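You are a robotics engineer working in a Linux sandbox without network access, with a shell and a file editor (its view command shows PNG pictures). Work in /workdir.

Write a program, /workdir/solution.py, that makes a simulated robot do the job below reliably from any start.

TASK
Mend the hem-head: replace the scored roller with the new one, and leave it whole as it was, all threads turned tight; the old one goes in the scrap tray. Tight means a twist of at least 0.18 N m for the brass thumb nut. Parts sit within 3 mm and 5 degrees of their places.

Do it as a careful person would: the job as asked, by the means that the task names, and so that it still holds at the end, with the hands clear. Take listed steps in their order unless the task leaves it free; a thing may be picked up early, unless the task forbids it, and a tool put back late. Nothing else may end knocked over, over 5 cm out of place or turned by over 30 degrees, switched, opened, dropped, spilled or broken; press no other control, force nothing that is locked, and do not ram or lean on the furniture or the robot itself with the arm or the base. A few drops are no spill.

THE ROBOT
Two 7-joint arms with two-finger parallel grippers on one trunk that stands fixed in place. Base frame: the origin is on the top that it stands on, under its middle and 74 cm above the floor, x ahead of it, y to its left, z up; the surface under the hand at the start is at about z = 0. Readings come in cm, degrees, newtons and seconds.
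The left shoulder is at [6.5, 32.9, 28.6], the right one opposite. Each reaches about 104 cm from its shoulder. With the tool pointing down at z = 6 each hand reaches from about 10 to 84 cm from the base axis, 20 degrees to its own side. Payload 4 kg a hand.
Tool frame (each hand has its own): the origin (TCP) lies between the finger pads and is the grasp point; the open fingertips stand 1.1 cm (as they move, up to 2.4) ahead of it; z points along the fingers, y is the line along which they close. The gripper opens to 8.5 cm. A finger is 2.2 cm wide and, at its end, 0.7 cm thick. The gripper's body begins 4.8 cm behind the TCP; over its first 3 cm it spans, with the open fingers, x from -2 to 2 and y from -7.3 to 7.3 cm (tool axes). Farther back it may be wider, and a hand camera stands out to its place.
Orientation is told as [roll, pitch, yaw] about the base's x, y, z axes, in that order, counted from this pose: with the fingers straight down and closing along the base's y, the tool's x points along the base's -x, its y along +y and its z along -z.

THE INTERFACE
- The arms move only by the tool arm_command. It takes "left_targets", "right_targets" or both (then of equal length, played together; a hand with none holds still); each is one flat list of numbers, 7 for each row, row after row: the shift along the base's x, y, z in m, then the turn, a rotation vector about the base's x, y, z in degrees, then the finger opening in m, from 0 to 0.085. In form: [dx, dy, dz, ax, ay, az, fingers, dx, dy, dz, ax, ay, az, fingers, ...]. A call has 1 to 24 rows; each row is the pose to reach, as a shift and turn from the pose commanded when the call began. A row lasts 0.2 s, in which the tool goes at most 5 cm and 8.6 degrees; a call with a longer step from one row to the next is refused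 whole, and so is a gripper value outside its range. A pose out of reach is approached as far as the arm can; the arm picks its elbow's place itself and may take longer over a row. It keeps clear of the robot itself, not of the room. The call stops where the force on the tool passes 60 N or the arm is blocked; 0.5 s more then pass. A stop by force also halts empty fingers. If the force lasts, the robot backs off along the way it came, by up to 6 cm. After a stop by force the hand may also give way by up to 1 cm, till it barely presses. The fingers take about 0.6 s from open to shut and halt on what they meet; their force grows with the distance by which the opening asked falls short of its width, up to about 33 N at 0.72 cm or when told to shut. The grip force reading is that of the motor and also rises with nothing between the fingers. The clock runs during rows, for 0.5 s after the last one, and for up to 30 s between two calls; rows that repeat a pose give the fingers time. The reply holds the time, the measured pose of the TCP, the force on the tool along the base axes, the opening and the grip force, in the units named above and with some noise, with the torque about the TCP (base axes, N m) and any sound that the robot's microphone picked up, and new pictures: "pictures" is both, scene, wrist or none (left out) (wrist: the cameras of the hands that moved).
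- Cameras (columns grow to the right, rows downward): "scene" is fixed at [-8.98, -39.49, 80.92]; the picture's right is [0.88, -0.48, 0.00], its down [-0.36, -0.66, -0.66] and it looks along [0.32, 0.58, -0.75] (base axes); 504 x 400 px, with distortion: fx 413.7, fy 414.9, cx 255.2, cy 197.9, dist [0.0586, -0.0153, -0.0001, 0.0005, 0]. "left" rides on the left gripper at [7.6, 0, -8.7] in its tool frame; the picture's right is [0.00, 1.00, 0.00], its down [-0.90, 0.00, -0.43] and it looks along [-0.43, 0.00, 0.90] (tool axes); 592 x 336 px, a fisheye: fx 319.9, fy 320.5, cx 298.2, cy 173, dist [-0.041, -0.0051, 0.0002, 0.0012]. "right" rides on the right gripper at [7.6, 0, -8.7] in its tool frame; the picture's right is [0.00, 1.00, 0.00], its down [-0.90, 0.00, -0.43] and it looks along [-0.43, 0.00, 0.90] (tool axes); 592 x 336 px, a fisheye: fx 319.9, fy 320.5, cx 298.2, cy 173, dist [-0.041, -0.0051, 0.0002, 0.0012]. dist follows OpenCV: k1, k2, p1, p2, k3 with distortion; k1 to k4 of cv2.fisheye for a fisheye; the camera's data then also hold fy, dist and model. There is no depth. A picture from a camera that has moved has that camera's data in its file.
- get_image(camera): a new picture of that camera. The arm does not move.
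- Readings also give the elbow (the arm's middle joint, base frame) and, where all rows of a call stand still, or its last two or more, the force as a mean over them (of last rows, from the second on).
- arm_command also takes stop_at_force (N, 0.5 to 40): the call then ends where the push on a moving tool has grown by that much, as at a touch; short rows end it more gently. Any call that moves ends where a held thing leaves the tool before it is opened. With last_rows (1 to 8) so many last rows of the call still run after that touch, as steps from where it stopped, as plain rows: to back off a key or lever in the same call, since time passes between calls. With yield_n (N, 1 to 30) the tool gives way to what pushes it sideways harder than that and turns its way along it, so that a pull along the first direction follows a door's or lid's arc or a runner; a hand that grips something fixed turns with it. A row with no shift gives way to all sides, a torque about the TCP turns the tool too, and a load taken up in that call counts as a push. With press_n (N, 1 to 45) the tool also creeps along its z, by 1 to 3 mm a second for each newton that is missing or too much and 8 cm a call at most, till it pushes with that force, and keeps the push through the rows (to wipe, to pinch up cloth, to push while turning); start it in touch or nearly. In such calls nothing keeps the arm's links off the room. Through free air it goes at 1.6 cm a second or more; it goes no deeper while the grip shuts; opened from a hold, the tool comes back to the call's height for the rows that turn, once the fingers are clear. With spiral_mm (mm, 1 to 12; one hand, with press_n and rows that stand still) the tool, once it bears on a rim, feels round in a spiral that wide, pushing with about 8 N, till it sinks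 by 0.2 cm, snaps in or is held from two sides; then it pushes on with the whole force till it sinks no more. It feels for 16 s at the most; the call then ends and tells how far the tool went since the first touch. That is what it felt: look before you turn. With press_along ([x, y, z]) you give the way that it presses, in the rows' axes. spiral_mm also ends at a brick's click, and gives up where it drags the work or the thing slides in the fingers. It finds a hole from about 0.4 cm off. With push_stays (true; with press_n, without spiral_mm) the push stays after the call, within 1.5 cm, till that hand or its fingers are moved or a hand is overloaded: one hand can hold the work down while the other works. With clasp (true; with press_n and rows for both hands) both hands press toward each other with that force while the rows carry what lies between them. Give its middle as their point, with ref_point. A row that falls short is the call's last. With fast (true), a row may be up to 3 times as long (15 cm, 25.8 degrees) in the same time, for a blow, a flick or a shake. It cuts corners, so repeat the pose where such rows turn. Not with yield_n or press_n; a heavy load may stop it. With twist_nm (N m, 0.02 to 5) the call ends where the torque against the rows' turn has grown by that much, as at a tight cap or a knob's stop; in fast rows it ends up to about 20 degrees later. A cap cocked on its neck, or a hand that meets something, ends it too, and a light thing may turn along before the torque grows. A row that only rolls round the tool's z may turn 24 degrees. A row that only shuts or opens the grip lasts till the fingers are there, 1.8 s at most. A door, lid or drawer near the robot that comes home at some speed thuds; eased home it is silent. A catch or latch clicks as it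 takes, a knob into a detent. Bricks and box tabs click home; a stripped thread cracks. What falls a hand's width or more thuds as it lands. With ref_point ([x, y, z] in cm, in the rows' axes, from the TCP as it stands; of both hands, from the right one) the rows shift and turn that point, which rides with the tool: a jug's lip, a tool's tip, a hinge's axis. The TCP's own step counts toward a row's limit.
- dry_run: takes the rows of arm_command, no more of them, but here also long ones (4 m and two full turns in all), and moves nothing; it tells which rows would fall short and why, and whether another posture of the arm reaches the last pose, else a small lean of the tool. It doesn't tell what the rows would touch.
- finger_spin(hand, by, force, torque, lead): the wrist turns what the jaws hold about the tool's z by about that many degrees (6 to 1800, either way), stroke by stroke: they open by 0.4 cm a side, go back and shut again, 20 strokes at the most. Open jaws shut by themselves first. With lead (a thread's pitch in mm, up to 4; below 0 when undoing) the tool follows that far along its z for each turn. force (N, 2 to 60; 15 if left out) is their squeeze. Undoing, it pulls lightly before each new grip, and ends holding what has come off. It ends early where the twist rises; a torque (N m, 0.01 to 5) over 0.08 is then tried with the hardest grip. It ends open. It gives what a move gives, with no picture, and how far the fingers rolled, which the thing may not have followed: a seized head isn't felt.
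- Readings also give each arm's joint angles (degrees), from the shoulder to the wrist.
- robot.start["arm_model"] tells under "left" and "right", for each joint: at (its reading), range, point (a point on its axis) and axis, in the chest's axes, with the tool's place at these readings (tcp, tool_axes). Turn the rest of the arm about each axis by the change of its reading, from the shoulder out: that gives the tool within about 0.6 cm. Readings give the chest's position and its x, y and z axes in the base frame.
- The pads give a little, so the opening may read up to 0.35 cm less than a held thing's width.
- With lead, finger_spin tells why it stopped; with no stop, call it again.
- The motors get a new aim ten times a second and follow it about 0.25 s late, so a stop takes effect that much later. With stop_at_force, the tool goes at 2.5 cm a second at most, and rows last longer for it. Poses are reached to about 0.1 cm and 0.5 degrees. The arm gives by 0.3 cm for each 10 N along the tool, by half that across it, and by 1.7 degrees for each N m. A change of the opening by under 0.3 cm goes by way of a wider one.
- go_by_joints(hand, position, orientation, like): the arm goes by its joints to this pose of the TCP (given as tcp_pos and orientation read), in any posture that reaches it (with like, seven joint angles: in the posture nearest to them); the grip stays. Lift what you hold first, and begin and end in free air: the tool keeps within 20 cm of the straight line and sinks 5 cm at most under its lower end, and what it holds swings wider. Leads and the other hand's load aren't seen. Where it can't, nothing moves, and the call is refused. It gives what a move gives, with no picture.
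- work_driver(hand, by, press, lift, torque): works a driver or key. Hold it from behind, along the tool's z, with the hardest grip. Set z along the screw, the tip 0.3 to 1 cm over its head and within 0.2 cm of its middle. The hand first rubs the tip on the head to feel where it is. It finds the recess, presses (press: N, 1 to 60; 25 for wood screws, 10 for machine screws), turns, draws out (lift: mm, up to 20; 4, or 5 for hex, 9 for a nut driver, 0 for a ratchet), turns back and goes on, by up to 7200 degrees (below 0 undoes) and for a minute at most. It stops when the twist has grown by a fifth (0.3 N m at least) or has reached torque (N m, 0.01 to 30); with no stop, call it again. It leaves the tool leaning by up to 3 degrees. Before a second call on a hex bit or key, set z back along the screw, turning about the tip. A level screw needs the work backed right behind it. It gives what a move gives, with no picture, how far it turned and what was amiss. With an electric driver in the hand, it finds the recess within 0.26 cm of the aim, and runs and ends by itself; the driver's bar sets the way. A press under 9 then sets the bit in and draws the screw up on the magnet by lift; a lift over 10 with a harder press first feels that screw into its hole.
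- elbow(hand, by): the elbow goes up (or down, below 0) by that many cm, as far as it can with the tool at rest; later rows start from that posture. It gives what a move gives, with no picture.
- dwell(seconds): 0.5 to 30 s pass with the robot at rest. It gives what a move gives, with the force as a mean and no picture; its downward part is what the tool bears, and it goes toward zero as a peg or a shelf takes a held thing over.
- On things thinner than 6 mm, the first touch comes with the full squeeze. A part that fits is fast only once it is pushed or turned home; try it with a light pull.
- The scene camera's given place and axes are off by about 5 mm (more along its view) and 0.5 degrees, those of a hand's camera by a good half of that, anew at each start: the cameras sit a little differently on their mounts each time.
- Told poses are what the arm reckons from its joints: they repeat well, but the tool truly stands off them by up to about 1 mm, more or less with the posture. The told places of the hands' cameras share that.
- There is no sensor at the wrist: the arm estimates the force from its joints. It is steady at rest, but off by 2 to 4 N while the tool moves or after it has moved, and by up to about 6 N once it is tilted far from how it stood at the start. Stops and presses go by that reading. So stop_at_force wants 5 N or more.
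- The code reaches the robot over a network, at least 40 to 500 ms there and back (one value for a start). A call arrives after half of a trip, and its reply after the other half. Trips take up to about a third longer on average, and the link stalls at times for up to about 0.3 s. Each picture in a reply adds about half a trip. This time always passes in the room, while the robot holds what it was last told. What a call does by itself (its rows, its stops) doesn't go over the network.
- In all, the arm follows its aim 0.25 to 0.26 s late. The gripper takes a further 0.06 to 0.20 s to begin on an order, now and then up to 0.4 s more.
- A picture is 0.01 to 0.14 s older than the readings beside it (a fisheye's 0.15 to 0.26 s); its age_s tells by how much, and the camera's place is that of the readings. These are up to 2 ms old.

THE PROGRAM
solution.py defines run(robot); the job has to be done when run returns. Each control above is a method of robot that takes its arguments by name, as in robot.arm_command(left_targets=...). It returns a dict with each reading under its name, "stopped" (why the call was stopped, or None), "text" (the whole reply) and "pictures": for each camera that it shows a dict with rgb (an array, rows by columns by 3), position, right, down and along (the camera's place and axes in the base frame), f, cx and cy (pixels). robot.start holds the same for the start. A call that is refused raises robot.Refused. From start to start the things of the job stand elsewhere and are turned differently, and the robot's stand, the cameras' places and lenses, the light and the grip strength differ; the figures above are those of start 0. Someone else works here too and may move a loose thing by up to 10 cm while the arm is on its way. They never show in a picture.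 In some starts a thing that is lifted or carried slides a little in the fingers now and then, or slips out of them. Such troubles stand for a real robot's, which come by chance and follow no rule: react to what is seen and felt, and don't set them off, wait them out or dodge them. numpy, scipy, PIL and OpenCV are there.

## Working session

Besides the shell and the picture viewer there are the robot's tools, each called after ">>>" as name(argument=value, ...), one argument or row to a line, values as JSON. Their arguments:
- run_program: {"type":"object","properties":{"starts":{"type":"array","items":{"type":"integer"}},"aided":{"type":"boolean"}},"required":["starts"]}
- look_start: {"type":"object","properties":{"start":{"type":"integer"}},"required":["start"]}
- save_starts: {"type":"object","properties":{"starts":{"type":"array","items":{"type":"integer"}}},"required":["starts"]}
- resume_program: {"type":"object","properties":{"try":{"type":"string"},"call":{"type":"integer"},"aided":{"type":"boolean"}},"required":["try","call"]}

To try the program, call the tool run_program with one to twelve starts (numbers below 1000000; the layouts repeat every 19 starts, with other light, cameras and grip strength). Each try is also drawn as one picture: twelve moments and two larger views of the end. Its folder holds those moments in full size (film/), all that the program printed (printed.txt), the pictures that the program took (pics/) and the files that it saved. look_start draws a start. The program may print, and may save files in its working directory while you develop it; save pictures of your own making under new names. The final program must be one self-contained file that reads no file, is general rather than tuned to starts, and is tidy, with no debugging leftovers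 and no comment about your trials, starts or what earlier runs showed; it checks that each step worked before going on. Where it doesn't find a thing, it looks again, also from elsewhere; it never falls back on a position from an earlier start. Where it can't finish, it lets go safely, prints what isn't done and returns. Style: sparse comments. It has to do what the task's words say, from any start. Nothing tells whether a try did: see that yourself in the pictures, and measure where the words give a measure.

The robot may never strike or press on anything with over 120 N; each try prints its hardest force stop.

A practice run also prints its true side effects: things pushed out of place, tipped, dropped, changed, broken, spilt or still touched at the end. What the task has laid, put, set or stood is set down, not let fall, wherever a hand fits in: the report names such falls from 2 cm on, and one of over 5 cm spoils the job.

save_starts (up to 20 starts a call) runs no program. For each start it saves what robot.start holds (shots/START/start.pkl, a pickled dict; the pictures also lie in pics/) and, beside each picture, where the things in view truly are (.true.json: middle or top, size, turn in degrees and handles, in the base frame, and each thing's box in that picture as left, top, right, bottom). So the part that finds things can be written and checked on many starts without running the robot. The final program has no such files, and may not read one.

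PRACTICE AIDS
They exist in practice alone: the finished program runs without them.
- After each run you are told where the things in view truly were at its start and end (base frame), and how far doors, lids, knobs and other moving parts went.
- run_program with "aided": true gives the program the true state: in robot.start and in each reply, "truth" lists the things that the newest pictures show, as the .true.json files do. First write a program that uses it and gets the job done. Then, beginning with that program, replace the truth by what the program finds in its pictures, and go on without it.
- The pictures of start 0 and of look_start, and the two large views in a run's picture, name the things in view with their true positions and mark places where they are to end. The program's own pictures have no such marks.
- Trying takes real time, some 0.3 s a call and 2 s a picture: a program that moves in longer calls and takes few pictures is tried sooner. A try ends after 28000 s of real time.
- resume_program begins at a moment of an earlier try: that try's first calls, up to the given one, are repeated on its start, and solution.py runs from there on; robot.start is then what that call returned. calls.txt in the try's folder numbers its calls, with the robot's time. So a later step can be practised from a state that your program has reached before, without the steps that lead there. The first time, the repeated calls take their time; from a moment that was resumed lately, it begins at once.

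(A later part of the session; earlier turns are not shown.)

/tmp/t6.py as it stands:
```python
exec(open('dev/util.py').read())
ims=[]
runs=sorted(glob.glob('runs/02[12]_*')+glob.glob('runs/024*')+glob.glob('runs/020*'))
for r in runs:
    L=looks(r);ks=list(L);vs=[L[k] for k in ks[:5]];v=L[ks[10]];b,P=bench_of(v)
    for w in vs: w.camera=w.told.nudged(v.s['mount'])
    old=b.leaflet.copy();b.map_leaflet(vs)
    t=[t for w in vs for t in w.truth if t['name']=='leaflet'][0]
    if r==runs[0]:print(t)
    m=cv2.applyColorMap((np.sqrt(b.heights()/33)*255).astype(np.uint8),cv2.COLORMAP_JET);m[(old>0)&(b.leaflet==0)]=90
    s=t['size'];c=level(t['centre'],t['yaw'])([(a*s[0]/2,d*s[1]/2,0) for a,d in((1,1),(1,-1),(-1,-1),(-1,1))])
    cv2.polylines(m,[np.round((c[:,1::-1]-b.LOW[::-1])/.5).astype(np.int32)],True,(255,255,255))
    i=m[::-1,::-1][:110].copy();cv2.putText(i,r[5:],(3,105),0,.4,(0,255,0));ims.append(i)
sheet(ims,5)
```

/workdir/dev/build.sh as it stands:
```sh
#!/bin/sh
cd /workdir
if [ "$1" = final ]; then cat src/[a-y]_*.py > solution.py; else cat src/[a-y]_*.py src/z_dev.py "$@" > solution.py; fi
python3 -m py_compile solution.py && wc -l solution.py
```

```bash
cd /workdir; cat src/f_job.py
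```

```text
# ---------------------------------------------------------------- the job

class Job:
    def __init__(self, robot):
        self.arm = Arm(robot)
        self.parts = make_parts()
        self.tray, self.scored, self.new, self.spacer, self.bevel, self.bridge, *self.nuts = self.parts
        self.bench = Bench(self.parts)
        self.mount = np.zeros(6)
        self.lost = self.inspected = None
        self.misses = []                # states of the hand that have just failed
        self.snag = None                # the pose of a part on which the fingers have just failed
        self.held = self.grasp = None   # the part in the fingers and its pose in the hand's frame

    # looking

    def look(self):
        picture = self.arm.picture()
        return View(picture, self.mount, [self.arm.pose(solid) for solid in gripper_solids(self.arm.width)])

    def look_past(self):
        """A view of the bench, without the head's housing and what the hand holds."""
        view = self.look()
        view.hide(self.bench.housing())
        if self.held:
            view.hide((self.arm.pose * self.grasp)(self.held.edges[:, 0]))
        return view

    def look_round(self, stands):
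        """Views from these places and yaws, or from as near to them as the arm gets."""
        views = []
        for place, yaw in stands:
            inward = at_height(REST - place, 0)
            for shift in (0, 4, 8):
                with suppress(Setback):
                    self.go_over(reaching(place + shift * inward / max(length(inward), 1), yaw))
                    views.append(self.look_past())
                    break
        return views

    def survey(self):
        bench = self.bench
        model = np.concatenate([part.edges + np.outer([1, 0, 0, 0], [part.station, 0, part.seat])
                                for part in (self.bridge, *self.nuts)])
        views = [self.look()]
        for x, y, yaw in OUTLOOKS:
            above = raised(self.arm.state, max(HIGH - self.arm.state[2], 0))
            self.arm.follow([above, reaching(np.array([x, y, HIGH]), yaw)], WIDE)
            views.append(self.look())
            if len(views) > 5:
                bench.learn_tint(views)
                bench.head = next(filter(None, (bench.find_head([v], self.bridge, model) for v in views[::-1])), None)
                if bench.head:
                    break
        else:
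            raise Setback("the hem-head was not found")

        close = []
        for z, yaw in ((22, -180), (17, -235), (17, -185), (17, -82), (17, -135)):
            self.arm.follow([reaching(bench.head((STUD_GAP / 2, 0, z)), yaw)])
            if not close:
                self.arm.ease_elbow()
            close.append(self.look())
        quality, head, mount = calibrate(close, model, bench.head)
        if quality < 0.4:
            raise Setback("the hem-head was not seen clearly")
        bench.head, self.mount = head, mount
        for view in views:
            view.camera = view.told.nudged(mount)
        for part in self.parts[1:]:
            part.pose = part.home = head * level((part.station, 0, part.seat))
        self.new.pose, self.new.home = None, self.scored.home
        bench.observe(views)
        bench.map_leaflet(views + close)
        for part in [part for part in (self.tray, self.new) if not self.spot(part, views)]:
            self.search(part)

    def spot(self, part, views, near=None):
        quality, pose = self.bench.find(views, part, near)
        if quality > 0.4:
            part.seen_at(pose)
        return quality > 0.4

    def inspect(self, part, place):
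        """Looks for a thing from three sides of this place, then closer. Returns whether it was found."""
        bench, pose = self.bench, None
        for z, span, needed in ((20, 18, 0.35), (12, 4, 0.45)):
            z = max(z, bench.lookup(ndimage.maximum_filter(bench.heights(part), 29), place) + 4)
            yaws = sorted((-75, -160, -245), reverse=bool(self.arm.state[5] > -160))
            views = self.look_round([(at_height(place, z), yaw) for yaw in yaws])
            if len(views) < 2:
                return False
            if part is self.tray:
                return self.spot(part, views, place)
            quality, pose = bench.find_fallen(views, part, place, span, pose)
            place = pose(part.middle)
            if quality < needed:
                return False
        part.seen_at(pose)
        self.inspected = part
        return True

    def search(self, part):
        """Looks round the place where a thing was last seen, then over the whole table."""
        bench, self.lost = self.bench, part
        self.arm.untangle()
        if not (part.pose and self.inspect(part, part.pose(part.middle))):
            views = self.look_round([(np.array([x, y, HIGH]), yaw) for x, y, yaw in OUTLOOKS]) or [self.look_past()]
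            quality, flat = max((bench.find([view], part) for view in views), key=first)
            guesses = [flat] if quality > 0.45 else []
            guesses += islice(bench.blobs(views, part, bench.LOW, bench.HIGH, 4), 4)
            if not any(self.inspect(part, guess.place) for guess in guesses):
                raise Setback(f"the {part.name} was not found")
        self.lost = None

    def confirm(self, part):
        """Refines the pose of a part. Returns whether it lies as it is thought to."""
        sway = 3 * (abs(wrap(part.pose.tilt, 180)) > CROOKED)
        freedom = (0.3, 0.3, 0, sway, sway, sway if part.round else 2)
        quality, pose = fit([self.look()], part.edges, part.pose, freedom)
        if quality < (0.35 if part is self.inspected else 0.5):
            return False
        part.pose = pose
        return True

    def regard(self):
        """Measures how the held part sits in the fingers. Returns whether it sits level."""
        view, part, expected = self.look(), self.held, self.arm.pose * self.grasp
        if self.arm.width < part.width - 0.5:
            raise Setback(f"the {part.name} left the fingers")
        freedom = (0.3, 0.1, 0.2, 0.3, 5, 0 if part.round else 0.5)
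        quality, pose = fit([view], part.edges, expected, freedom, axes=self.arm.pose.axes)
        if quality < 0.6:
            for x, z, pitch in product((-0.6, 0, 0.6), (0, -0.5), (-30, -15, 0, 15, 30)):
                guess = expected.nudged((x, 0, z, 0, pitch, 0))
                other = fit([view], part.edges, guess, freedom, (10, 6, 4, 2, 2), self.arm.pose.axes)
                quality, pose = max((quality, pose), other, key=first)
        if quality > 0.4:
            self.grasp = self.arm.pose.inverse() * pose
        return quality > 0.4 and self.grasp.tilt < CROOKED

    # moving

    def outline(self, opening=None):
        """Points of the hand, as it is and at this opening, and of the load or the gap between its fingers."""
        inner = self.grasp(self.held.edges[::3, 0]) if self.held else hand_points(0)
        return np.concatenate([hand_points(self.arm.width), hand_points(opening or self.arm.width), inner])

    def route(self, goal, opening=None):
        return self.bench.route(self.arm.state, goal, self.outline(opening), self.held)

    def travel(self, goal, opening=None):
        self.arm.follow(self.route(goal, opening), opening)
        self.arm.ease_elbow()

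    def go_over(self, state):
        """Goes to this state, or as near to it as the things round it allow."""
        opening = None if self.held else WIDE
        goal = self.route(state, opening)[-2]
        goal[2] = max(goal[2], state[2])
        if not self.arm.reaches(self.route(goal, opening)):
            raise Setback("a pose is out of reach")
        self.travel(goal, opening)

    def choose(self, options, part):
        options = [(cost + 4 * sum(length((state - miss) / SLACK) < 11 for miss in self.misses), state)
                   for cost, state in options]
        for state in self.bench.ranked(self.arm.state, options, part)[:60]:
            if self.arm.reaches(self.route(state)):
                return state
        self.go_over(reaching(at_height(REST, 2 * HOVER), EASY_YAW))
        raise Setback(f"the place for the {part.name} is out of reach")

    def miss(self, state, why, lost=None, snag=None):
        """Ends a step that failed at this state of the hand; `lost` has to be looked for again."""
        self.lost, self.snag = lost, snag
        self.misses.append(state)
        raise Setback(why)

    def head_yaw(self, part):
        """The hand's yaw for work on the head, with the camera clear of the post."""
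        return EASY_YAW if part.round else EASY_YAW + wrap(part.home.yaw - EASY_YAW, 180)

    def grasp_state(self, part):
        if part.on_head:
            return reaching(part.pose((part.grip + fingertip(part.width)) * UP), self.head_yaw(part))
        return self.choose(part.grasps(), part)

    def holding_at(self, place, yaw):
        """The state that has the held part stand level with its foot at this place."""
        return hand_state(level(place, yaw) * self.grasp.inverse())

    def setting_down(self, spot, yaw):
        """The state that has the held part touch down at this spot, as upright as the hand can get it."""
        middle, (bank, tip) = self.held.middle, self.held.levelling(self.grasp)
        state = reaching(spot + middle, yaw, tip, self.grasp(middle), bank)
        return raised(state, spot[2] - hand_pose(state)(self.outline())[:, 2].min())

    def hover(self, part):
        """Looks at a loose part from above, and from all round if it has moved."""
        expected = part.pose.place
        self.travel(backed(self.grasp_state(part), HOVER), min(part.width + 2 * PLAY, WIDE))
        view = self.look()
        if self.spot(part, [view], expected) and length(part.pose.place - expected) < 1:
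            self.bench.observe([view], part.pose.place, 9)
        else:
            self.misses.clear()
            self.search(part)

    def lower(self, z, beyond=0.6):
        """Lowers the hand until it is stopped, expected at this height. Returns how far above it that was."""
        arm = self.arm
        for _ in range(4):
            before = arm.state[2]
            if not (before > z + 0.8 and arm.feel(z + 0.5, 0.4)) and not arm.feel(z - beyond, 0.15):
                break
            if arm.state[2] < z + 0.2 or arm.state[2] > before - 0.15:
                break
        return arm.pose.place[2] - z

    def seize(self, part):
        """Closes the fingers on a part, wherever it is."""
        if part is not self.inspected and self.bench.stands(part):
            self.hover(part)
        snag, self.snag = self.snag, None
        if snag and length(snag.place - part.pose.place) < 3 and part.lowest(part.pose) < PLATE_TOP + 0.3:
            self.drag(part)
        state = self.grasp_state(part)
        cramped = not part.on_head and self.bench.clearances([state], part.span + PLAY, part)[0][0] < 0
        opening = part.span + (PLAY / 2 if cramped else PLAY)
        self.travel(backed(state, part.height + 1 + part.width / 2 * (part.pose.tilt > CROOKED)), opening)
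        if self.arm.approach(state, 0.45, 8) and self.arm.approach(state, 0.2, 8):
            self.miss(state, f"the fingers do not get round the {part.name}", snag=part.pose)
        untouched = part.pose is part.home
        if not (self.confirm(part) or part is self.inspected and self.misses):
            self.miss(state, f"the {part.name} is not where it should be", lost=part)
        if untouched:
            part.home.place, part.home.axes = part.pose.place, part.pose.axes
        self.arm.grip(0)
        self.inspected = None
        if abs(self.arm.width - part.span) > 0.25:
            self.bench.tell_apart(part, self.arm.width)
            self.miss(state, f"the fingers did not close on the {part.name}", lost=part, snag=part.pose)
        self.misses.clear()

    def drag(self, part):
        """Draws a part that lies badly out into the open, with the tips of the shut fingers."""
        arm, middle = self.arm, part.pose(part.middle)
        top = at_height(middle, 2 * middle[2] - part.lowest(part.pose) + fingertip(0))
        self.travel(raised(self.choose([(0, reaching(top, yaw)) for yaw in YAWS], part), 1))
        arm.grip(0)
        if arm.feel(middle[2] + fingertip(0), 0.2):
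            self.lost = part
            goal = reaching(arm.state[:3] + DRAG * self.bench.way_out(part), arm.state[5])
            arm.play(between(arm.state, goal, 0.3), press_n=6)
        arm.follow([raised(arm.state, 3)])
        self.search(part)

    def take(self, part):
        if self.held is part:
            return
        self.seize(part)
        if part.threaded and part.on_head:
            self.unscrew(part)
        seen = self.arm.pose.inverse() * part.pose
        axes = turn(0, part.slant(seen), 0) @ turn(90 * part.on_edge, 0, 0)
        self.held, self.grasp = part, part.about(seen(part.middle) * [1, 0, 1], axes)
        if part.on_head:
            self.lift_off()
            if part.threaded:
                self.arm.roll(EASY_YAW, 0, self.arm.state)

    def lift_off(self):
        free = STUD_TOP + 0.5 - self.grasp.place[2]
        if self.arm.feel(free, 0.45, 10) and self.arm.feel(free, 0.2, 14):
            raise Setback(f"the {self.held.name} does not come off")

    def release(self, z):
        """Lets go of the part, which rests at this height, and sees how it lies."""
        part, pose = self.held, self.arm.pose * self.grasp
        tumbles = pose.tilt > 25
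        part.pose = pose if tumbles else level(at_height(pose(part.middle), z), pose.yaw)
        self.held, self.lost = None, part if tumbles else None
        self.misses.clear()
        self.arm.grip(self.arm.width + PLAY)
        self.arm.follow([backed(self.arm.state, part.width + 1 if tumbles else part.height + 1)])
        if tumbles or not self.confirm(part):
            self.search(part)

    # threads

    def stroke(self, nut, way, **options):
        """Takes a new grip on a nut and turns it, counterclockwise for way 1. Returns whether it was stopped."""
        arm, rise = self.arm, way * PITCH * STROKE / 360
        arm.roll(EASY_YAW - way * STROKE / 2, nut.width + 0.9, self.grasp_state(nut))
        nut.pose = nut.home * level(np.clip(nut.pose.place[2] + rise - nut.seat, 0, THREAD) * UP)
        return arm.roll(EASY_YAW + way * STROKE / 2, 0, self.grasp_state(nut), **options)

    def unscrew(self, nut):
        for _ in range(STROKES):
            self.stroke(nut, 1)
            if nut.pose.place[2] > nut.seat + THREAD - 0.01 and self.arm.tug():
                return
        raise Setback(f"the {nut.name} does not come off its thread")

    def start_thread(self, nut):
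        for _ in range(6):
            self.stroke(nut, -1, press_n=4, twist_nm=0.3)
            if not self.arm.tug():
                return
            nut.pose = nut.home * level(THREAD * UP)
        raise Setback(f"the {nut.name} does not catch its thread")

    def twist(self, nut, torque):
        self.arm.roll(EASY_YAW, nut.width + PLAY, self.grasp_state(nut))
        return self.arm.twist(torque)

    def seated(self, nut):
        view = self.look()
        guesses = [nut.home * level(z * UP) for z in np.linspace(0, THREAD, 4)]
        nut.pose = max((fit([view], nut.edges, guess, (0.03, 0.03, 0.3, 0, 0, 0)) for guess in guesses), key=first)[1]
        return nut.pose.place[2] < nut.seat + 0.2

    def fasten(self, nut):
        self.seize(nut)
        self.start_thread(nut)
        for _ in range(STROKES):
            due = nut.pose.place[2] < nut.seat + 0.01
            snug = (self.stroke(nut, -1, twist_nm=SNUG) or due) and self.twist(nut, min(TWISTS))
            if snug and any(self.twist(nut, torque) for torque in TWISTS) and self.seated(nut):
                return self.arm.follow([raised(self.arm.state, nut.height + 1)])
        raise Setback(f"the {nut.name} does not get tight")

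    # steps

    def lay_aside(self, part):
        bench = self.bench
        self.take(part)
        lean = np.hypot(*part.levelling(self.grasp))
        for _ in range(5):
            spots = bench.free_spots(part, self.grasp.tilt > 15)
            options = [(cost, self.setting_down(spot, yaw)) for cost, spot in spots for yaw in YAWS]
            state = self.choose([(cost + abs(length(s[3:5]) - lean) / 10, s) for cost, s in options], part)
            spot = at_height((hand_pose(state) * self.grasp)(part.middle), 0)
            self.travel(raised(state, HOVER))
            bench.observe([self.look_past()], spot, part.length / 2 + 3)
            if bench.lookup(bench.room_for(part), spot) > -1.2:
                break
        if self.grasp.tilt < CROOKED:
            self.regard()
        state = self.setting_down(spot, state[5])
        self.travel(raised(state, 3))
        if abs(self.lower(state[2], 1.8)) > 1.4:
            self.miss(state, f"the {part.name} did not come to stand on the table")
        self.release(0)

    def take_level(self, part):
        """Takes a part, setting it down and taking it anew until it is upright and centred in the fingers."""
        for _ in range(5):
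            self.take(part)
            if self.grasp.tilt < CROOKED and abs(self.grasp.place[0]) < 1.5:
                return
            self.lay_aside(part)
        raise Setback(f"the {part.name} could not be turned upright")

    def in_tray(self, part):
        inside = footprint(self.tray, self.tray.pose, part.pose(part.middle), -1.5)
        return part is not self.held and inside and part.lowest(part.pose) < 1

    def scrap(self, part):
        if self.in_tray(part):
            return
        self.take_level(part)
        tray = self.tray
        for _ in range(5):
            expected = tray.pose.place
            state = self.choose([(0, self.setting_down(tray.pose(TRAY_FLOOR * UP), yaw)) for yaw in YAWS], part)
            self.travel(raised(state, 4.5))
            if not self.spot(tray, [self.look_past()], expected):
                self.search(tray)
            elif length(tray.pose.place - expected) < 0.6:
                break
        self.travel(raised(state, 3))
        if self.lower(state[2], 1.2) > 1.4:
            raise Setback(f"the {part.name} did not reach the floor of the tray")
        self.release(TRAY_FLOOR)
        if not self.in_tray(part):
            raise Setback(f"the {part.name} did not stay in the tray")

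    def review(self, part):
        """Sees that the scrapped part still lies in the tray, and puts it back if not."""
        if part is not self.held:
            self.hover(part)
            if not self.spot(self.tray, [self.look()], self.tray.pose.place):
                self.search(self.tray)
        self.scrap(part)

    def slide_on(self, seat, yaw):
        """Lowers the held part over its stud, feeling round where it sticks. Returns whether it reached its seat."""
        self.arm.follow([self.holding_at(at_height(seat, STUD_TOP + 0.6), yaw)])
        down, allowed = self.holding_at(seat, yaw)[2], 0.25 if self.held.threaded else 0.35
        gap = self.lower(down)
        for _ in range(2):
            if gap > allowed:
                self.arm.play([self.arm.state] * 2, press_n=6, spiral_mm=3)
                gap = self.lower(down)
        return gap <= allowed

    def refit(self, part):
        self.take_level(part)
        seat, yaw = part.home(part.threaded * THREAD * UP), self.head_yaw(part)
        self.travel(self.holding_at(at_height(seat, STUD_TOP + 1.5), yaw))
        if not (self.regard() and self.slide_on(seat, yaw)):
            self.lift_off()
            self.lay_aside(part)
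            raise Setback(f"the {part.name} did not go onto its seat")
        self.grasp = self.arm.pose.inverse() * level(seat, yaw)
        self.release(seat[2])
        if not part.on_head or part.pose.place[2] > seat[2] + 0.4:
            raise Setback(f"the {part.name} did not stay on its seat")

    def secure(self, nut):
        if nut is self.held or not nut.on_head:
            self.refit(nut)
        self.fasten(nut)

    def recover(self):
        arm = self.arm
        if self.held and arm.width < self.held.span - 0.5:
            self.lost, self.held = self.held, None
            self.lost.pose = level(at_height(arm.pose.place, 0), arm.pose.yaw)
        if not self.held:
            arm.grip(min(arm.width + PLAY, WIDE) if arm.opening < arm.width or arm.width < 1 else arm.opening)
        arm.untangle()
        if self.lost:
            self.search(self.lost)

    def attempt(self, step, *arguments):
        for count in range(1, TRIES + 1):
            try:
                if count > 1:
                    self.recover()
                return step(*arguments)
            except Setback as setback:
                if count == TRIES:
                    raise
                print(f"Trying again: {setback}.")

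    def plan(self):
        """The steps of the job: what each is called, its method and that method's arguments."""
        kept = [self.spacer, self.bevel, self.bridge]
        return [("find the parts", self.survey),
                *((f"take off the {part.name}", self.lay_aside, part) for part in [*kept, *self.nuts][::-1]),
                ("scrap the scored roller", self.scrap, self.scored),
                *((f"fit the {part.name}", self.refit, part) for part in (self.new, *kept)),
                *((f"screw on the {nut.name}", self.secure, nut) for nut in self.nuts),
                ("check the scrap tray", self.review, self.scored)]

    def retire(self):
        """Sets down what is still in the fingers and moves the hand clear."""
        self.lost = None
        if self.held:
            with suppress(Setback):
                self.lay_aside(self.held)
        if self.held:
            self.arm.feel(0, 0.4)
            self.held = None
            self.arm.grip(min(self.arm.width + PLAY, WIDE))
        if self.bench.head:
            self.travel(reaching(REST, EASY_YAW), WIDE)


def run(robot):
    job = Job(robot)
    stow_left_hand(robot)
    steps = job.plan()
    try:
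        while steps:
            job.attempt(*steps[0][1:])
            steps.pop(0)
    except Exception as trouble:
        print(f"Stopped: {trouble}. Not done: {', '.join(map(first, steps))}.")
    try:
        job.attempt(job.retire)
    except Setback as setback:
        print(f"The hand is not clear: {setback}.")
```

```bash
cd /workdir; dev/build.sh; awk 'length>120' solution.py | head; python3 -m pyflakes solution.py 2>&1 | head
```

```text
1535 solution.py
_NAMES = {'scrap tray': 'scrap tray', 'scored roller': 'scored roller', 'new roller': 'new roller', 'spacer': 'bronze spacer', 'bevelled roller': 'bevelled pre-hem roller', 'bridge': 'blue bearing bridge', 'shaft nut': 'brass thumb nut', 'post nut': 'brass thumb nut'}
    def __init__(s, r): s.r = r; s.start = r.start; s.Refused = r.Refused; s.n = 0; s.t = 0; s.truth = []; s.last = r.start
                extra = [l[:170] for l in o['text'].split('\n') if not l.startswith(('left_', 'chest', 'right_', 'time_s', 'mean force', 'right joints allow', 'head pan', 'left joints allow')) and 'changed by as much' not in l and name != 'elbow']
                _log('      .', s.n, name[:5], opts or '', s.t, o['right_tcp_pos'], o['right_orientation'], 'F', o['right_ft_force'], o['right_wrist_torque'][2], 'w', o['right_grip_width'], o['right_grip_force'], 'j', np.round(o['right_joint angles' if s.n > 2 else 'left_joint angles']).astype(int).tolist(), 'STOP' if o['stopped'] else '')
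    return dict(mount=job.mount, held=job.held and job.held.name, grasp=job.grasp and (job.grasp.place, job.grasp.axes), state=job.arm.state, opening=job.arm.opening, width=job.arm.width, hand=(job.arm.pose.place, job.arm.pose.axes),
                poses={p.name: p.pose and (p.pose.place.copy(), p.pose.axes) for p in job.parts}, homes={p.name: p.home and (p.home.place.copy(), p.home.axes) for p in job.parts}, head=job.bench.head and (job.bench.head.place, job.bench.head.axes), tint=job.bench.table_tint, bare=np.packbits(job.bench.bare), leaflet=job.bench.leaflet.astype(np.float16))
_wrap(Job, 'regard', lambda s, r, *a: s.held and _log('  regard', _R.pic, round(max(_Q), 2), _desc(s.grasp), _truth(s.held, s.arm.pose * s.grasp)))
_wrap(Bench, 'find', lambda s, r, v, part, *a: _log('  find', _R.pic, part.name, round(r[0], 2), *((_desc(r[1]), _truth(part, r[1])) if r[1] else ())))
_wrap(Bench, 'find_fallen', lambda s, r, v, part, *a: _log('  fallen', _R.pic, part.name, round(r[0], 2), r[1](part.middle), 'T', round(r[1].tilt), _truth(part, r[1])))
_wrap(Job, 'choose', lambda s, r, o, p: _log('  choose' if length(r[3:5]) > 1 or abs(r[5] - EASY_YAW) > 80 else '  . choose', r, s.bench.clearances([r], p.width + PLAY, p)))
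python3.13: No module named pyflakes
```

>>> run_program(
  starts=[204,6053,6014],
  aided=true,
)

```text
start 204: the program ran to its end; ended at 1050 s after 506 calls; force stops 0; side effects: none; picture: runs/057_start204/film.png
truly, at the start (base frame, cm): new roller middle [6.4, 18.7, 1.0], turned -22.0 degrees; bevelled pre-hem roller middle [19.0, 16.0, 9.0], turned -90.0 degrees; blue bearing bridge middle [19.0, 19.6, 10.6], turned -90.0 degrees; brass thumb nut middle [19.0, 16.0, 12.1], turned -90.0 degrees; brass thumb nut middle [19.0, 23.2, 12.1], turned -90.0 degrees; scored roller middle [19.0, 16.0, 5.9], turned -90.0 degrees; scrap tray top [21.2, -11.6, 0.4], turned 153.0 degrees; leaflet middle [43.4, 22.4, 13.3], turned -90.0 degrees
truly, at the end (base frame, cm): new roller middle [19.0, 16.0, 5.9], turned -22.0 degrees; bevelled pre-hem roller middle [19.0, 16.0, 9.0], turned -96.0 degrees; blue bearing bridge middle [19.1, 19.7, 10.6], turned -90.0 degrees; brass thumb nut middle [19.0, 16.0, 12.1], turned -135.0 degrees; brass thumb nut middle [19.0, 23.2, 12.1], turned -137.0 degrees; scored roller middle [21.2, -11.5, 1.4], turned -20.0 degrees; scrap tray top [21.2, -11.6, 0.4], turned 153.0 degrees; scrap tray middle [21.2, -11.6, 1.4], turned 153.0 degrees; leaflet middle [43.4, 22.4, 13.3], turned -90.0 degrees
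Trying again: the hem-head was not found.
calls 506 t 1050.1 cpu 31

start 6053: the program ran to its end; ended at 886 s after 480 calls; force stops 0; side effects: none; picture: runs/057_start6053/film.png
truly, at the start (base frame, cm): new roller middle [28.5, 16.0, 1.0], turned -180.0 degrees; bevelled pre-hem roller middle [19.0, 6.0, 9.0], turned -90.0 degrees; blue bearing bridge middle [19.0, 9.6, 10.6], turned -90.0 degrees; brass thumb nut middle [19.0, 6.0, 12.1], turned -90.0 degrees; brass thumb nut middle [19.0, 13.2, 12.1], turned -90.0 degrees; scored roller middle [19.0, 6.0, 5.9], turned -90.0 degrees; scrap tray top [21.3, -15.7, 0.4], turned -7.0 degrees; leaflet middle [46.5, 11.5, 13.3], turned -96.0 degrees; scrap tray middle [21.3, -15.7, 1.4], turned -7.0 degrees
truly, at the end (base frame, cm): new roller middle [19.0, 6.0, 5.9], turned -179.0 degrees; bevelled pre-hem roller middle [19.0, 6.0, 9.0], turned -95.0 degrees; blue bearing bridge middle [19.1, 9.6, 10.6], turned -90.0 degrees; brass thumb nut middle [19.0, 6.0, 12.1], turned -130.0 degrees; brass thumb nut middle [19.0, 13.2, 12.1], turned -133.0 degrees; scored roller middle [21.4, -15.7, 1.4], turned -5.0 degrees; scrap tray top [21.3, -15.7, 0.4], turned -7.0 degrees; scrap tray middle [21.3, -15.7, 1.4], turned -7.0 degrees; leaflet middle [46.5, 11.5, 13.3], turned -96.0 degrees
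calls 480 t 885.6 cpu 19

start 6014: the program ran to its end; ended at 1041 s after 576 calls; force stops 0; side effects: none; picture: runs/057_start6014/film.png
truly, at the start (base frame, cm): new roller middle [31.2, 19.8, 1.0], turned -107.0 degrees; bevelled pre-hem roller middle [19.0, 16.0, 9.0], turned -90.0 degrees; blue bearing bridge middle [19.0, 19.6, 10.6], turned -90.0 degrees; brass thumb nut middle [19.0, 16.0, 12.1], turned -90.0 degrees; brass thumb nut middle [19.0, 23.2, 12.1], turned -90.0 degrees; scored roller middle [19.0, 16.0, 5.9], turned -90.0 degrees; scrap tray top [11.0, -16.0, 0.4], turned -90.0 degrees; leaflet middle [48.0, 22.7, 13.3], turned -91.0 degrees
truly, at the end (base frame, cm): new roller middle [19.0, 16.0, 5.9], turned -122.0 degrees; bevelled pre-hem roller middle [19.0, 16.0, 9.0], turned -10.0 degrees; blue bearing bridge middle [19.0, 19.6, 10.6], turned -90.0 degrees; brass thumb nut middle [19.0, 16.0, 12.1], turned -140.0 degrees; brass thumb nut middle [19.0, 23.2, 12.1], turned 51.0 degrees; scored roller middle [11.0, -16.1, 1.4], turned -80.0 degrees; scrap tray top [11.0, -16.0, 0.4], turned -90.0 degrees; scrap tray middle [11.0, -16.0, 1.4], turned -90.0 degrees; leaflet middle [48.0, 22.7, 13.3], turned -91.0 degrees
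Trying again: the part left the fingers.
Trying again: the part left the fingers.
calls 576 t 1040.9 cpu 61
```

```bash
cd /workdir; grep -v '^      \.' runs/057_start204/log.txt | cut -c1-190 | head -60; echo ......; grep -v '^      \.' runs/057_start6014/log.txt | grep -v '\. choose' | cut -c1-170 | sed -n 1,140p | grep -n -i -E 'again|fallen|search|step|left the' | head -30
```

```text
== survey call 2 t 6.2
== recover call 22 t 40.5
== survey call 24 t 48.5
  find 56 scrap tray 0.66 [ 21.15 -11.67   0.  ] [  0.    0.  153.2] err [-0.05 -0.07 -0.  ] true [21.2, -11.6, 1.4] tilt 0 yaw 153.0
  find 56 new roller 0.79 [ 6.36 18.62  0.  ] [0. 0. 0.] err [-0.04 -0.08  0.  ] true [6.4, 18.7, 1.0] tilt 0 yaw -22.0
  head [18.92 15.95 -0.  ] [ 0.  -0.  90.1] mount [-0.09  0.49 -0.76  0.12  0.03  0.03]
== lay_aside post nut call 56 t 96.9
  confirm 60 0.74 [18.91 23.16 11.2 ] [ 0.  -0.  90.1] err [-0.09 -0.04 -0.  ] true [19.0, 23.2, 12.1] tilt 0 yaw -90.0
  . choose [  19.      2.      2.71   -0.04    0.09 -155.  ] (array([2.5]), array([5.02]))
  regard 113 0.8 [ 0.08  0.   -2.74] [ 0. -0.  0.] err [-0.15 -0.07 -0.03] true [19.1, 2.0, 6.9] tilt 0 yaw -111.0
  lower gap -0.02
  confirm 120 0.78 [19.09  2.07  0.  ] [   0.     0.  -154.9] err [-0.11 -0.03 -0.  ] true [19.2, 2.1, 0.9] tilt 0 yaw -111.0
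== lay_aside shaft nut call 120 t 245.9
  confirm 124 0.76 [18.93 15.93 11.2 ] [ 0.  -0.  90.1] err [-0.07 -0.07 -0.  ] true [19.0, 16.0, 12.1] tilt 0 yaw -90.0
  . choose [  25.02    4.52    2.71   -0.      0.   -125.  ] (array([2.5]), array([4.03]))
  regard 177 0.79 [ 0.16 -0.01 -2.77] [ 0.1 -0.4 -0. ] err [-0.15 -0.08 -0.06] true [25.1, 4.5, 6.9] tilt 0 yaw -81.0
  lower gap -0.04
  confirm 184 0.78 [25.04  4.6   0.  ] [   0.     0.  -125.2] err [-0.16 -0.1   0.  ] true [25.2, 4.7, 0.9] tilt 0 yaw -81.0
== lay_aside bridge call 184 t 391.8
  confirm 188 0.8 [18.89 19.53 10.  ] [ 0. -0. 90.] err [-0.11 -0.07 -0.  ] true [19.0, 19.6, 10.6] tilt 0 yaw -90.0
  . choose [  39.04  -11.98    2.6    -0.      0.   -155.  ] (array([5.5]), array([4.]))
  regard 196 0.9 [ 0.11 -0.   -2.55] [-0.  -0.9  0. ] err [-0.12 -0.06  0.03] true [39.1, -12.0, 6.6] tilt 0 yaw -155.0
  lower gap 0.17
  confirm 203 0.89 [ 38.99 -11.97   0.  ] [   0.     0.  -154.9] err [-0.11  0.03 -0.  ] true [39.1, -12.0, 0.6] tilt 0 yaw -155.0
== lay_aside bevelled roller call 203 t 419.4
  confirm 207 0.82 [18.78 15.88  8.1 ] [ 0.  -0.  90.1] err [-0.22 -0.12 -0.  ] true [19.0, 16.0, 9.0] tilt 0 yaw -90.0
  . choose [  32.16  -21.43    2.24    0.     -0.   -155.  ] (array([3.35]), array([13.65]))
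  regard 215 0.85 [ 0.12  0.01 -2.22] [0.1 0.8 0. ] err [-0.16 -0.09 -0.02] true [32.2, -21.4, 6.9] tilt 1 yaw -95.0
  lower gap 0.06
  confirm 222 0.82 [ 32.04 -21.44   0.  ] [   0.     0.  -155.2] err [-0.16 -0.04  0.  ] true [32.2, -21.4, 0.9] tilt 0 yaw -96.0
== lay_aside spacer call 222 t 449.5
  confirm 226 0.77 [18.85 15.91  6.9 ] [ 0.  -0.  90.1] err [-0.15 -0.09 -0.  ] true [19.0, 16.0, 7.5] tilt 0 yaw -90.0
  . choose [ 24.48  -1.41   2.57  -0.1   -0.02 -80.  ] (array([2.06]), array([6.]))
  regard 234 0.87 [ 0.07 -0.03 -2.52] [0.  0.9 0. ] err [-0.08 -0.08  0.05] true [24.5, -1.4, 6.6] tilt 0 yaw -20.0
  lower gap 0.08
  confirm 241 0.85 [24.57 -1.49  0.  ] [  0.    0.  -79.9] err [-0.03 -0.09  0.  ] true [24.6, -1.4, 0.6] tilt 0 yaw -19.0
== scrap scored roller call 241 t 478.1
  confirm 245 0.62 [18.83 15.91  4.9 ] [ 0.  -0.  90.1] err [-0.17 -0.09 -0.  ] true [19.0, 16.0, 5.9] tilt 0 yaw -90.0
  . choose [ 21.13 -11.56   3.26   0.     0.   -80.  ] (array([1.]), array([12.5]))
  find 251 scrap tray 0.82 [ 21.12 -11.7    0.  ] [  0.    0.  152.9] err [-0.08 -0.1   0.  ] true [21.2, -11.6, 1.4] tilt 0 yaw 153.0
  lower gap -0.00
  confirm 258 0.78 [ 21.13 -11.6    0.4 ] [  0.    0.  -80.2] err [-0.07 -0.1   0.  ] true [21.2, -11.5, 1.4] tilt 0 yaw -20.0
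== refit new roller call 258 t 506.6
  . choose [   6.36   18.62    2.88    0.      0.   -150.  ] (array([6.5]), array([2.5]))
  find 262 new roller 0.57 [ 6.31 18.55  0.  ] [0. 0. 0.] err [-0.09 -0.15  0.  ] true [6.4, 18.7, 1.0] tilt 0 yaw -22.0
  . choose [   6.31   18.55    2.88    0.      0.   -150.  ] (array([6.5]), array([2.5]))
  confirm 267 0.5 [ 6.24 18.59  0.  ] [0. 0. 0.] err [-0.16 -0.11  0.  ] true [6.4, 18.7, 1.0] tilt 0 yaw -22.0
  regard 271 0.62 [-0.09  0.03 -2.87] [0. 2. 0.] err [-0.12 -0.05  0.01] true [19.0, 15.9, 14.9] tilt 0 yaw -22.0
  lower gap 0.08
  confirm 279 0.61 [18.86 15.94  4.9 ] [   0.    0. -150.] err [-0.14 -0.06 -0.  ] true [19.0, 16.0, 5.9] tilt 0 yaw -22.0
== refit spacer call 279 t 537.4
  . choose [  24.57   -1.49    2.59    0.      0.   -150.  ] (array([1.41]), array([3.]))
  find 283 spacer 0.82 [24.51 -1.44  0.  ] [0. 0. 0.] err [-0.09 -0.04  0.  ] true [24.6, -1.4, 0.6] tilt 0 yaw -19.0
  . choose [  24.51   -1.44    2.59    0.      0.   -150.  ] (array([1.41]), array([3.]))
  confirm 288 0.84 [24.45 -1.47  0.  ] [0. 0. 0.] err [-0.15 -0.07  0.  ] true [24.6, -1.4, 0.6] tilt 0 yaw -19.0
  regard 292 0.86 [ 0.05  0.01 -2.58] [0. 1. 0.] err [-0.2  -0.09 -0.04] true [19.1, 16.0, 14.5] tilt 0 yaw -19.0
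  lower gap -0.00
  confirm 299 0.74 [18.88 15.94  6.9 ] [   0.    0. -150.] err [-0.12 -0.06 -0.  ] true [19.0, 16.0, 7.5] tilt 0 yaw -19.0
== refit bevelled roller call 299 t 564.4
  . choose [  32.04  -21.44    2.24    0.      0.   -150.  ] (array([2.92]), array([13.34]))
......
7:    ! 87 stopped in row 9 (right hand): the held thing left the tool; the commanded pose is now the measured one
9:== search post nut call 89 t 175.2
10:  fallen 103 post nut 0.67 [36.01 12.02  0.9 ] T 180 err [0.21 0.02 0.  ] true [35.8, 12.0, 0.9] tilt 180 yaw -154.0
11:  fallen 115 post nut 0.7 [35.82 11.98  0.9 ] T 180 err [ 0.02 -0.02  0.  ] true [35.8, 12.0, 0.9] tilt 180 yaw -154.0
17:== search post nut call 133 t 256.5
18:  fallen 148 post nut 0.78 [ 35.92 -15.56   0.9 ] T 0 err [0.12 0.04 0.  ] true [35.8, -15.6, 0.9] tilt 0 yaw 75.0
19:  fallen 162 post nut 0.76 [ 35.91 -15.56   0.9 ] T 0 err [0.11 0.04 0.  ] true [35.8, -15.6, 0.9] tilt 0 yaw 75.0
55:    ! 331 stopped in row 7 (right hand): the held thing left the tool; the commanded pose is now the measured one
57:== search spacer call 333 t 564.5
58:  fallen 347 spacer 0.83 [18.88 -2.24  0.6 ] T 0 err [ 0.08 -0.04  0.  ] true [18.8, -2.2, 0.6] tilt 0 yaw -73.0
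59:  fallen 360 spacer 0.73 [18.84 -2.2   0.6 ] T 0 err [0.04 0.   0.  ] true [18.8, -2.2, 0.6] tilt 0 yaw -73.0
```

View /workdir/runs/057_start204/film.png

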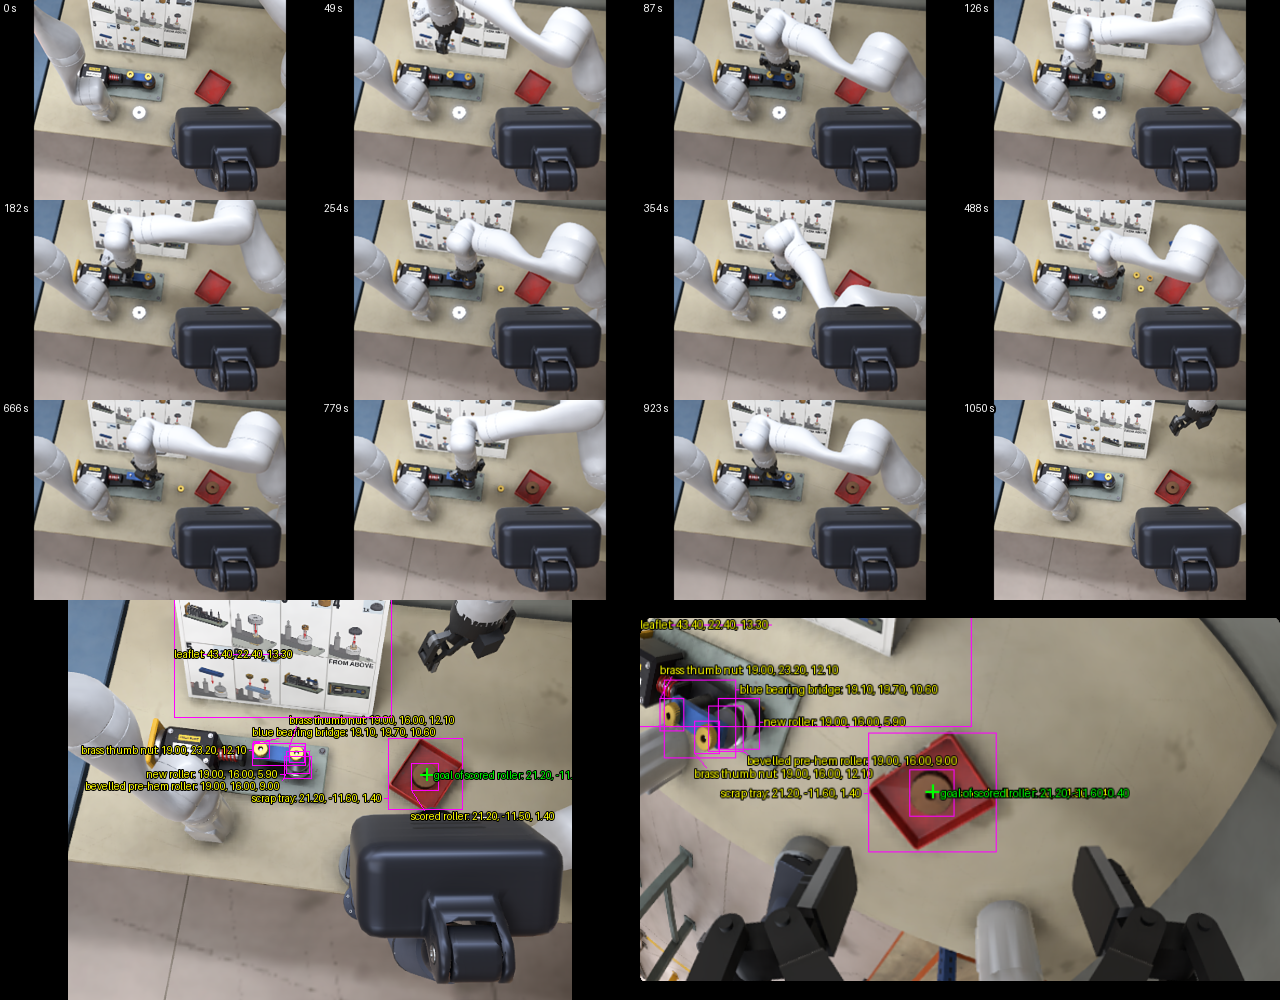

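```bash
cd /workdir; cat dev/util.py; cat dev/t6.py; ls runs/057_start204/pics | head -40
```

```text
import json,glob,os,sys,pickle
for _f in sorted(glob.glob('/workdir/'+os.environ.get('SRC','src')+'/[a-y]_*.py')): exec(compile(open(_f).read(),_f,'exec'))
CAMAX=np.array([[0,1,0],[.9026,0,.4305],[.4305,0,-.9026]]).T
def load(f,mount=np.zeros(6),opening=8.5):
    p=json.load(open(f[:-4]+'.json'));p['rgb']=cv2.imread(f)[:,:,::-1].copy()
    told=Pose(np.array(p['position']),np.column_stack([p[k] for k in('right','down','along')]))
    hand=told*Pose(np.array([-7.6,0,8.7]),CAMAX).inverse();v=View(p,mount,[hand(s) for s in gripper_solids(opening)]);v.hand=hand;v.rgb=p['rgb'];v.f=f;return v
def crop(v,model,pose,txt='',S=300):
    pts,n,w=v.edges(model,pose);px=v.project(pose(pts));al=v.project(pose(model[:,0]))
    c=(al.max(0)+al.min(0))/2;h=max((al.max(0)-al.min(0)).max()*.7,20);k=S/2/h
    M=np.array([[k,0,S/2-k*c[0]],[0,k,S/2-k*c[1]]]);i=cv2.warpAffine(v.rgb[:,:,::-1],M,(S,S),flags=cv2.INTER_CUBIC)
    for q in px@M[:,:2].T+M[:,2]: cv2.circle(i,tuple(np.round(q).astype(int)),1,(0,255,0),-1)
    i=i[::-1,::-1].copy()
    for j,t in enumerate(txt.split('\n')): cv2.putText(i,t,(3,12+13*j),0,.42,(255,255,0),1)
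    return i
def sheet(ims,cols,f='m0.png'):
    ims=ims+[ims[0]*0]*(-len(ims)%cols);cv2.imwrite(f,np.vstack([np.hstack(ims[i:i+cols]) for i in range(0,len(ims),cols)]))
np.set_printoptions(precision=3,suppress=True,linewidth=170)
def solve(obs,x0,sig,reaches=(12,8,5,3,2,2)):
    x=x0.copy()
    for reach in reaches:
        ms=[]
        for v,m,p in obs(x):
            mt=v.match(m,p,reach);idx=[np.argmin(length(m[:,0]-q)) for q in mt[0]];ms.append((idx,mt))
        def err(x): return np.concatenate([(x-x0)/sig]+[v.residuals((m[i,0],*mt[1:]),p,reach/3) for (v,m,p),(i,mt) in zip(obs(x),ms)])
        x=least_squares(err,x,method='lm',xtol=1e-5,ftol=1e-5).x
    return x
def looks(run):
    out={};fs=iter(sorted(glob.glob(f'{run}/pics/*_right.png'),key=lambda f:int(os.path.basename(f).split('_')[0]))[1:])
    for e in pickle.load(open(f'{run}/events.pkl','rb')):
        if e[0]=='look':
            s=e[3];f=next(fs);p=json.load(open(f[:-4]+'.json'));p['rgb']=cv2.imread(f)[:,:,::-1].copy()
            hand=Pose(*s['hand']);v=View(p,s['mount'],[hand(x) for x in gripper_solids(s['width'])]);v.hand=hand;v.rgb=p['rgb'];v.s=s;v.truth=e[2];v.n=e[1];v.f=f;v.run=run;out[e[1]]=v
    return out
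def bench_of(v):
    parts=make_parts();b=Bench(parts);s=v.s
    for p in parts: p.pose=s['poses'][p.name] and Pose(*s['poses'][p.name])
    b.head=Pose(*s['head']);b.table_tint=s['tint'];b.bare=np.unpackbits(s['bare'])[:b.bare.size].reshape(b.bare.shape)>0;b.leaflet=s['leaflet'].astype(float)
    return b,{p.name:p for p in parts}
def desc(p): return f"{p.place.round(2)} {Rotation.from_matrix(p.axes).as_euler('xyz', degrees=True).round(1)}"
# t6.py gain[,gain] step [override.py]: the survey's mapping on saved pictures
import os;os.environ['OMP_NUM_THREADS']='1'
exec(open('/workdir/dev/util.py').read())
from multiprocessing import Pool
import time
cv2.setNumThreads(1)
SET,TRUE=pickle.load(open('/workdir/dev/set.pkl','rb'))
def loadg(f,mount,gain):
    p=json.load(open(f[:-4]+'.json'));i=cv2.imread(f)[:,:,::-1].astype(np.float32)
    if gain!=1: i=np.minimum(i*gain,255)+np.random.default_rng(0).normal(0,2,i.shape)
    p['rgb']=i.clip(0,255).astype(np.uint8)
    told=Pose(np.array(p['position']),np.column_stack([p[k] for k in('right','down','along')]))
    hand=told*Pose(np.array([-7.6,0,8.7]),CAMAX).inverse();v=View(p,mount,[hand(s) for s in gripper_solids(8.5)]);v.rgb=p['rgb'];return v
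def setup(d,gain):
    if d['start']==204: gain=1
    vs=[loadg(f,d['mount'],gain) for f in [d['run']+'/pics/000_right.png']+d['files']];P=make_parts();b=Bench(P);b.learn_tint(vs[:6]);b.head=Pose(*d['head'])
    for p in P[1:]: p.pose=p.home=b.head*level((p.station,0,p.seat))
    P[2].pose=None
    return vs[:6],vs[6:],P,b,TRUE[d['start']%19]
def mapping(b,P,views,close):
    b.observe(views);q,p=b.find(views,P[0]);P[0].pose=p if q>.4 else None
    b.map_leaflet(views+close)
    return (q,p),b.find(views,P[2])
def one(a):
    d,gain=a;views,close,P,b,T=setup(d,gain);t=time.time()
    (qt,pt),(qr,pr)=mapping(b,P,views,close);t=time.time()-t
    L=level(at_height(T['leaflet']['centre'],0),T['leaflet']['yaw']+90)
    under=0
    for z in (1,8,16,24):
        pts=L(np.array([(-9.65+z/2,y,z) for y in np.linspace(-21,21,15)]))
        under=max(under,b.lookup(b.distance(b.leaflet>=z),pts).max() if (b.leaflet>=z).any() else 99)
    loc=L.inverse()(b.cells);m=(b.leaflet>3)&(abs(loc[...,1])<21)&(b.cells[...,1]<30)
    over=(-8.5-loc[m][:,0]).max() if m.any() else -99
    e=lambda p,n:length((p.place-T[n]['centre'])[:2]) if p else 99
    return d['start'],under,over,qt,e(pt,'scrap tray'),qr,e(pr,'new roller'),(b.room_for(P[5])>0).sum()/4,t
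if __name__=='__main__' and len(sys.argv)>2:
    for f in sys.argv[3:]: exec(open(f).read())
    S=[d for k,d in enumerate(SET) if k%int(sys.argv[2])==0 or d['start'] in (204,133,6051,6053,6014)]
    for gain in map(float,sys.argv[1].split(',')):
        with Pool(2) as p: R=np.array(p.map(one,[(d,gain) for d in S]))
        f=lambda m,k:f"{m.sum()}["+' '.join(f'{int(r[0])}:{r[k]:.2g}' for r in R[m][:7])+']'
        print(f'gain {gain} n {len(R)} t {R[:,8].mean():.1f} med under {np.median(R[:,1]):.1f} over {np.median(R[:,2]):.1f} room {np.median(R[:,7]):.0f}\n  under>2',f(R[:,1]>2,1),'over>4',f(R[:,2]>4,2),'room<100',f(R[:,7]<100,7),'\n  tray miss',f((R[:,3]<.4)|(R[:,4]>1),3),'roller miss',f(R[:,5]<.4,5),'wrong',f((R[:,5]>.4)&(R[:,6]>1),5))
000_left.json
000_left.png
000_right.json
000_right.png
000_scene.json
000_scene.png
005_right.json
005_right.png
008_right.json
008_right.png
012_right.json
012_right.png
016_right.json
016_right.png
019_right.json
019_right.png
023_right.json
023_right.png
027_right.json
027_right.png
032_right.json
032_right.png
036_right.json
036_right.png
040_right.json
040_right.png
043_right.json
043_right.png
047_right.json
047_right.png
051_right.json
051_right.png
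055_right.json
055_right.png
058_right.json
058_right.png
062_right.json
062_right.png
066_right.json
066_right.png
```

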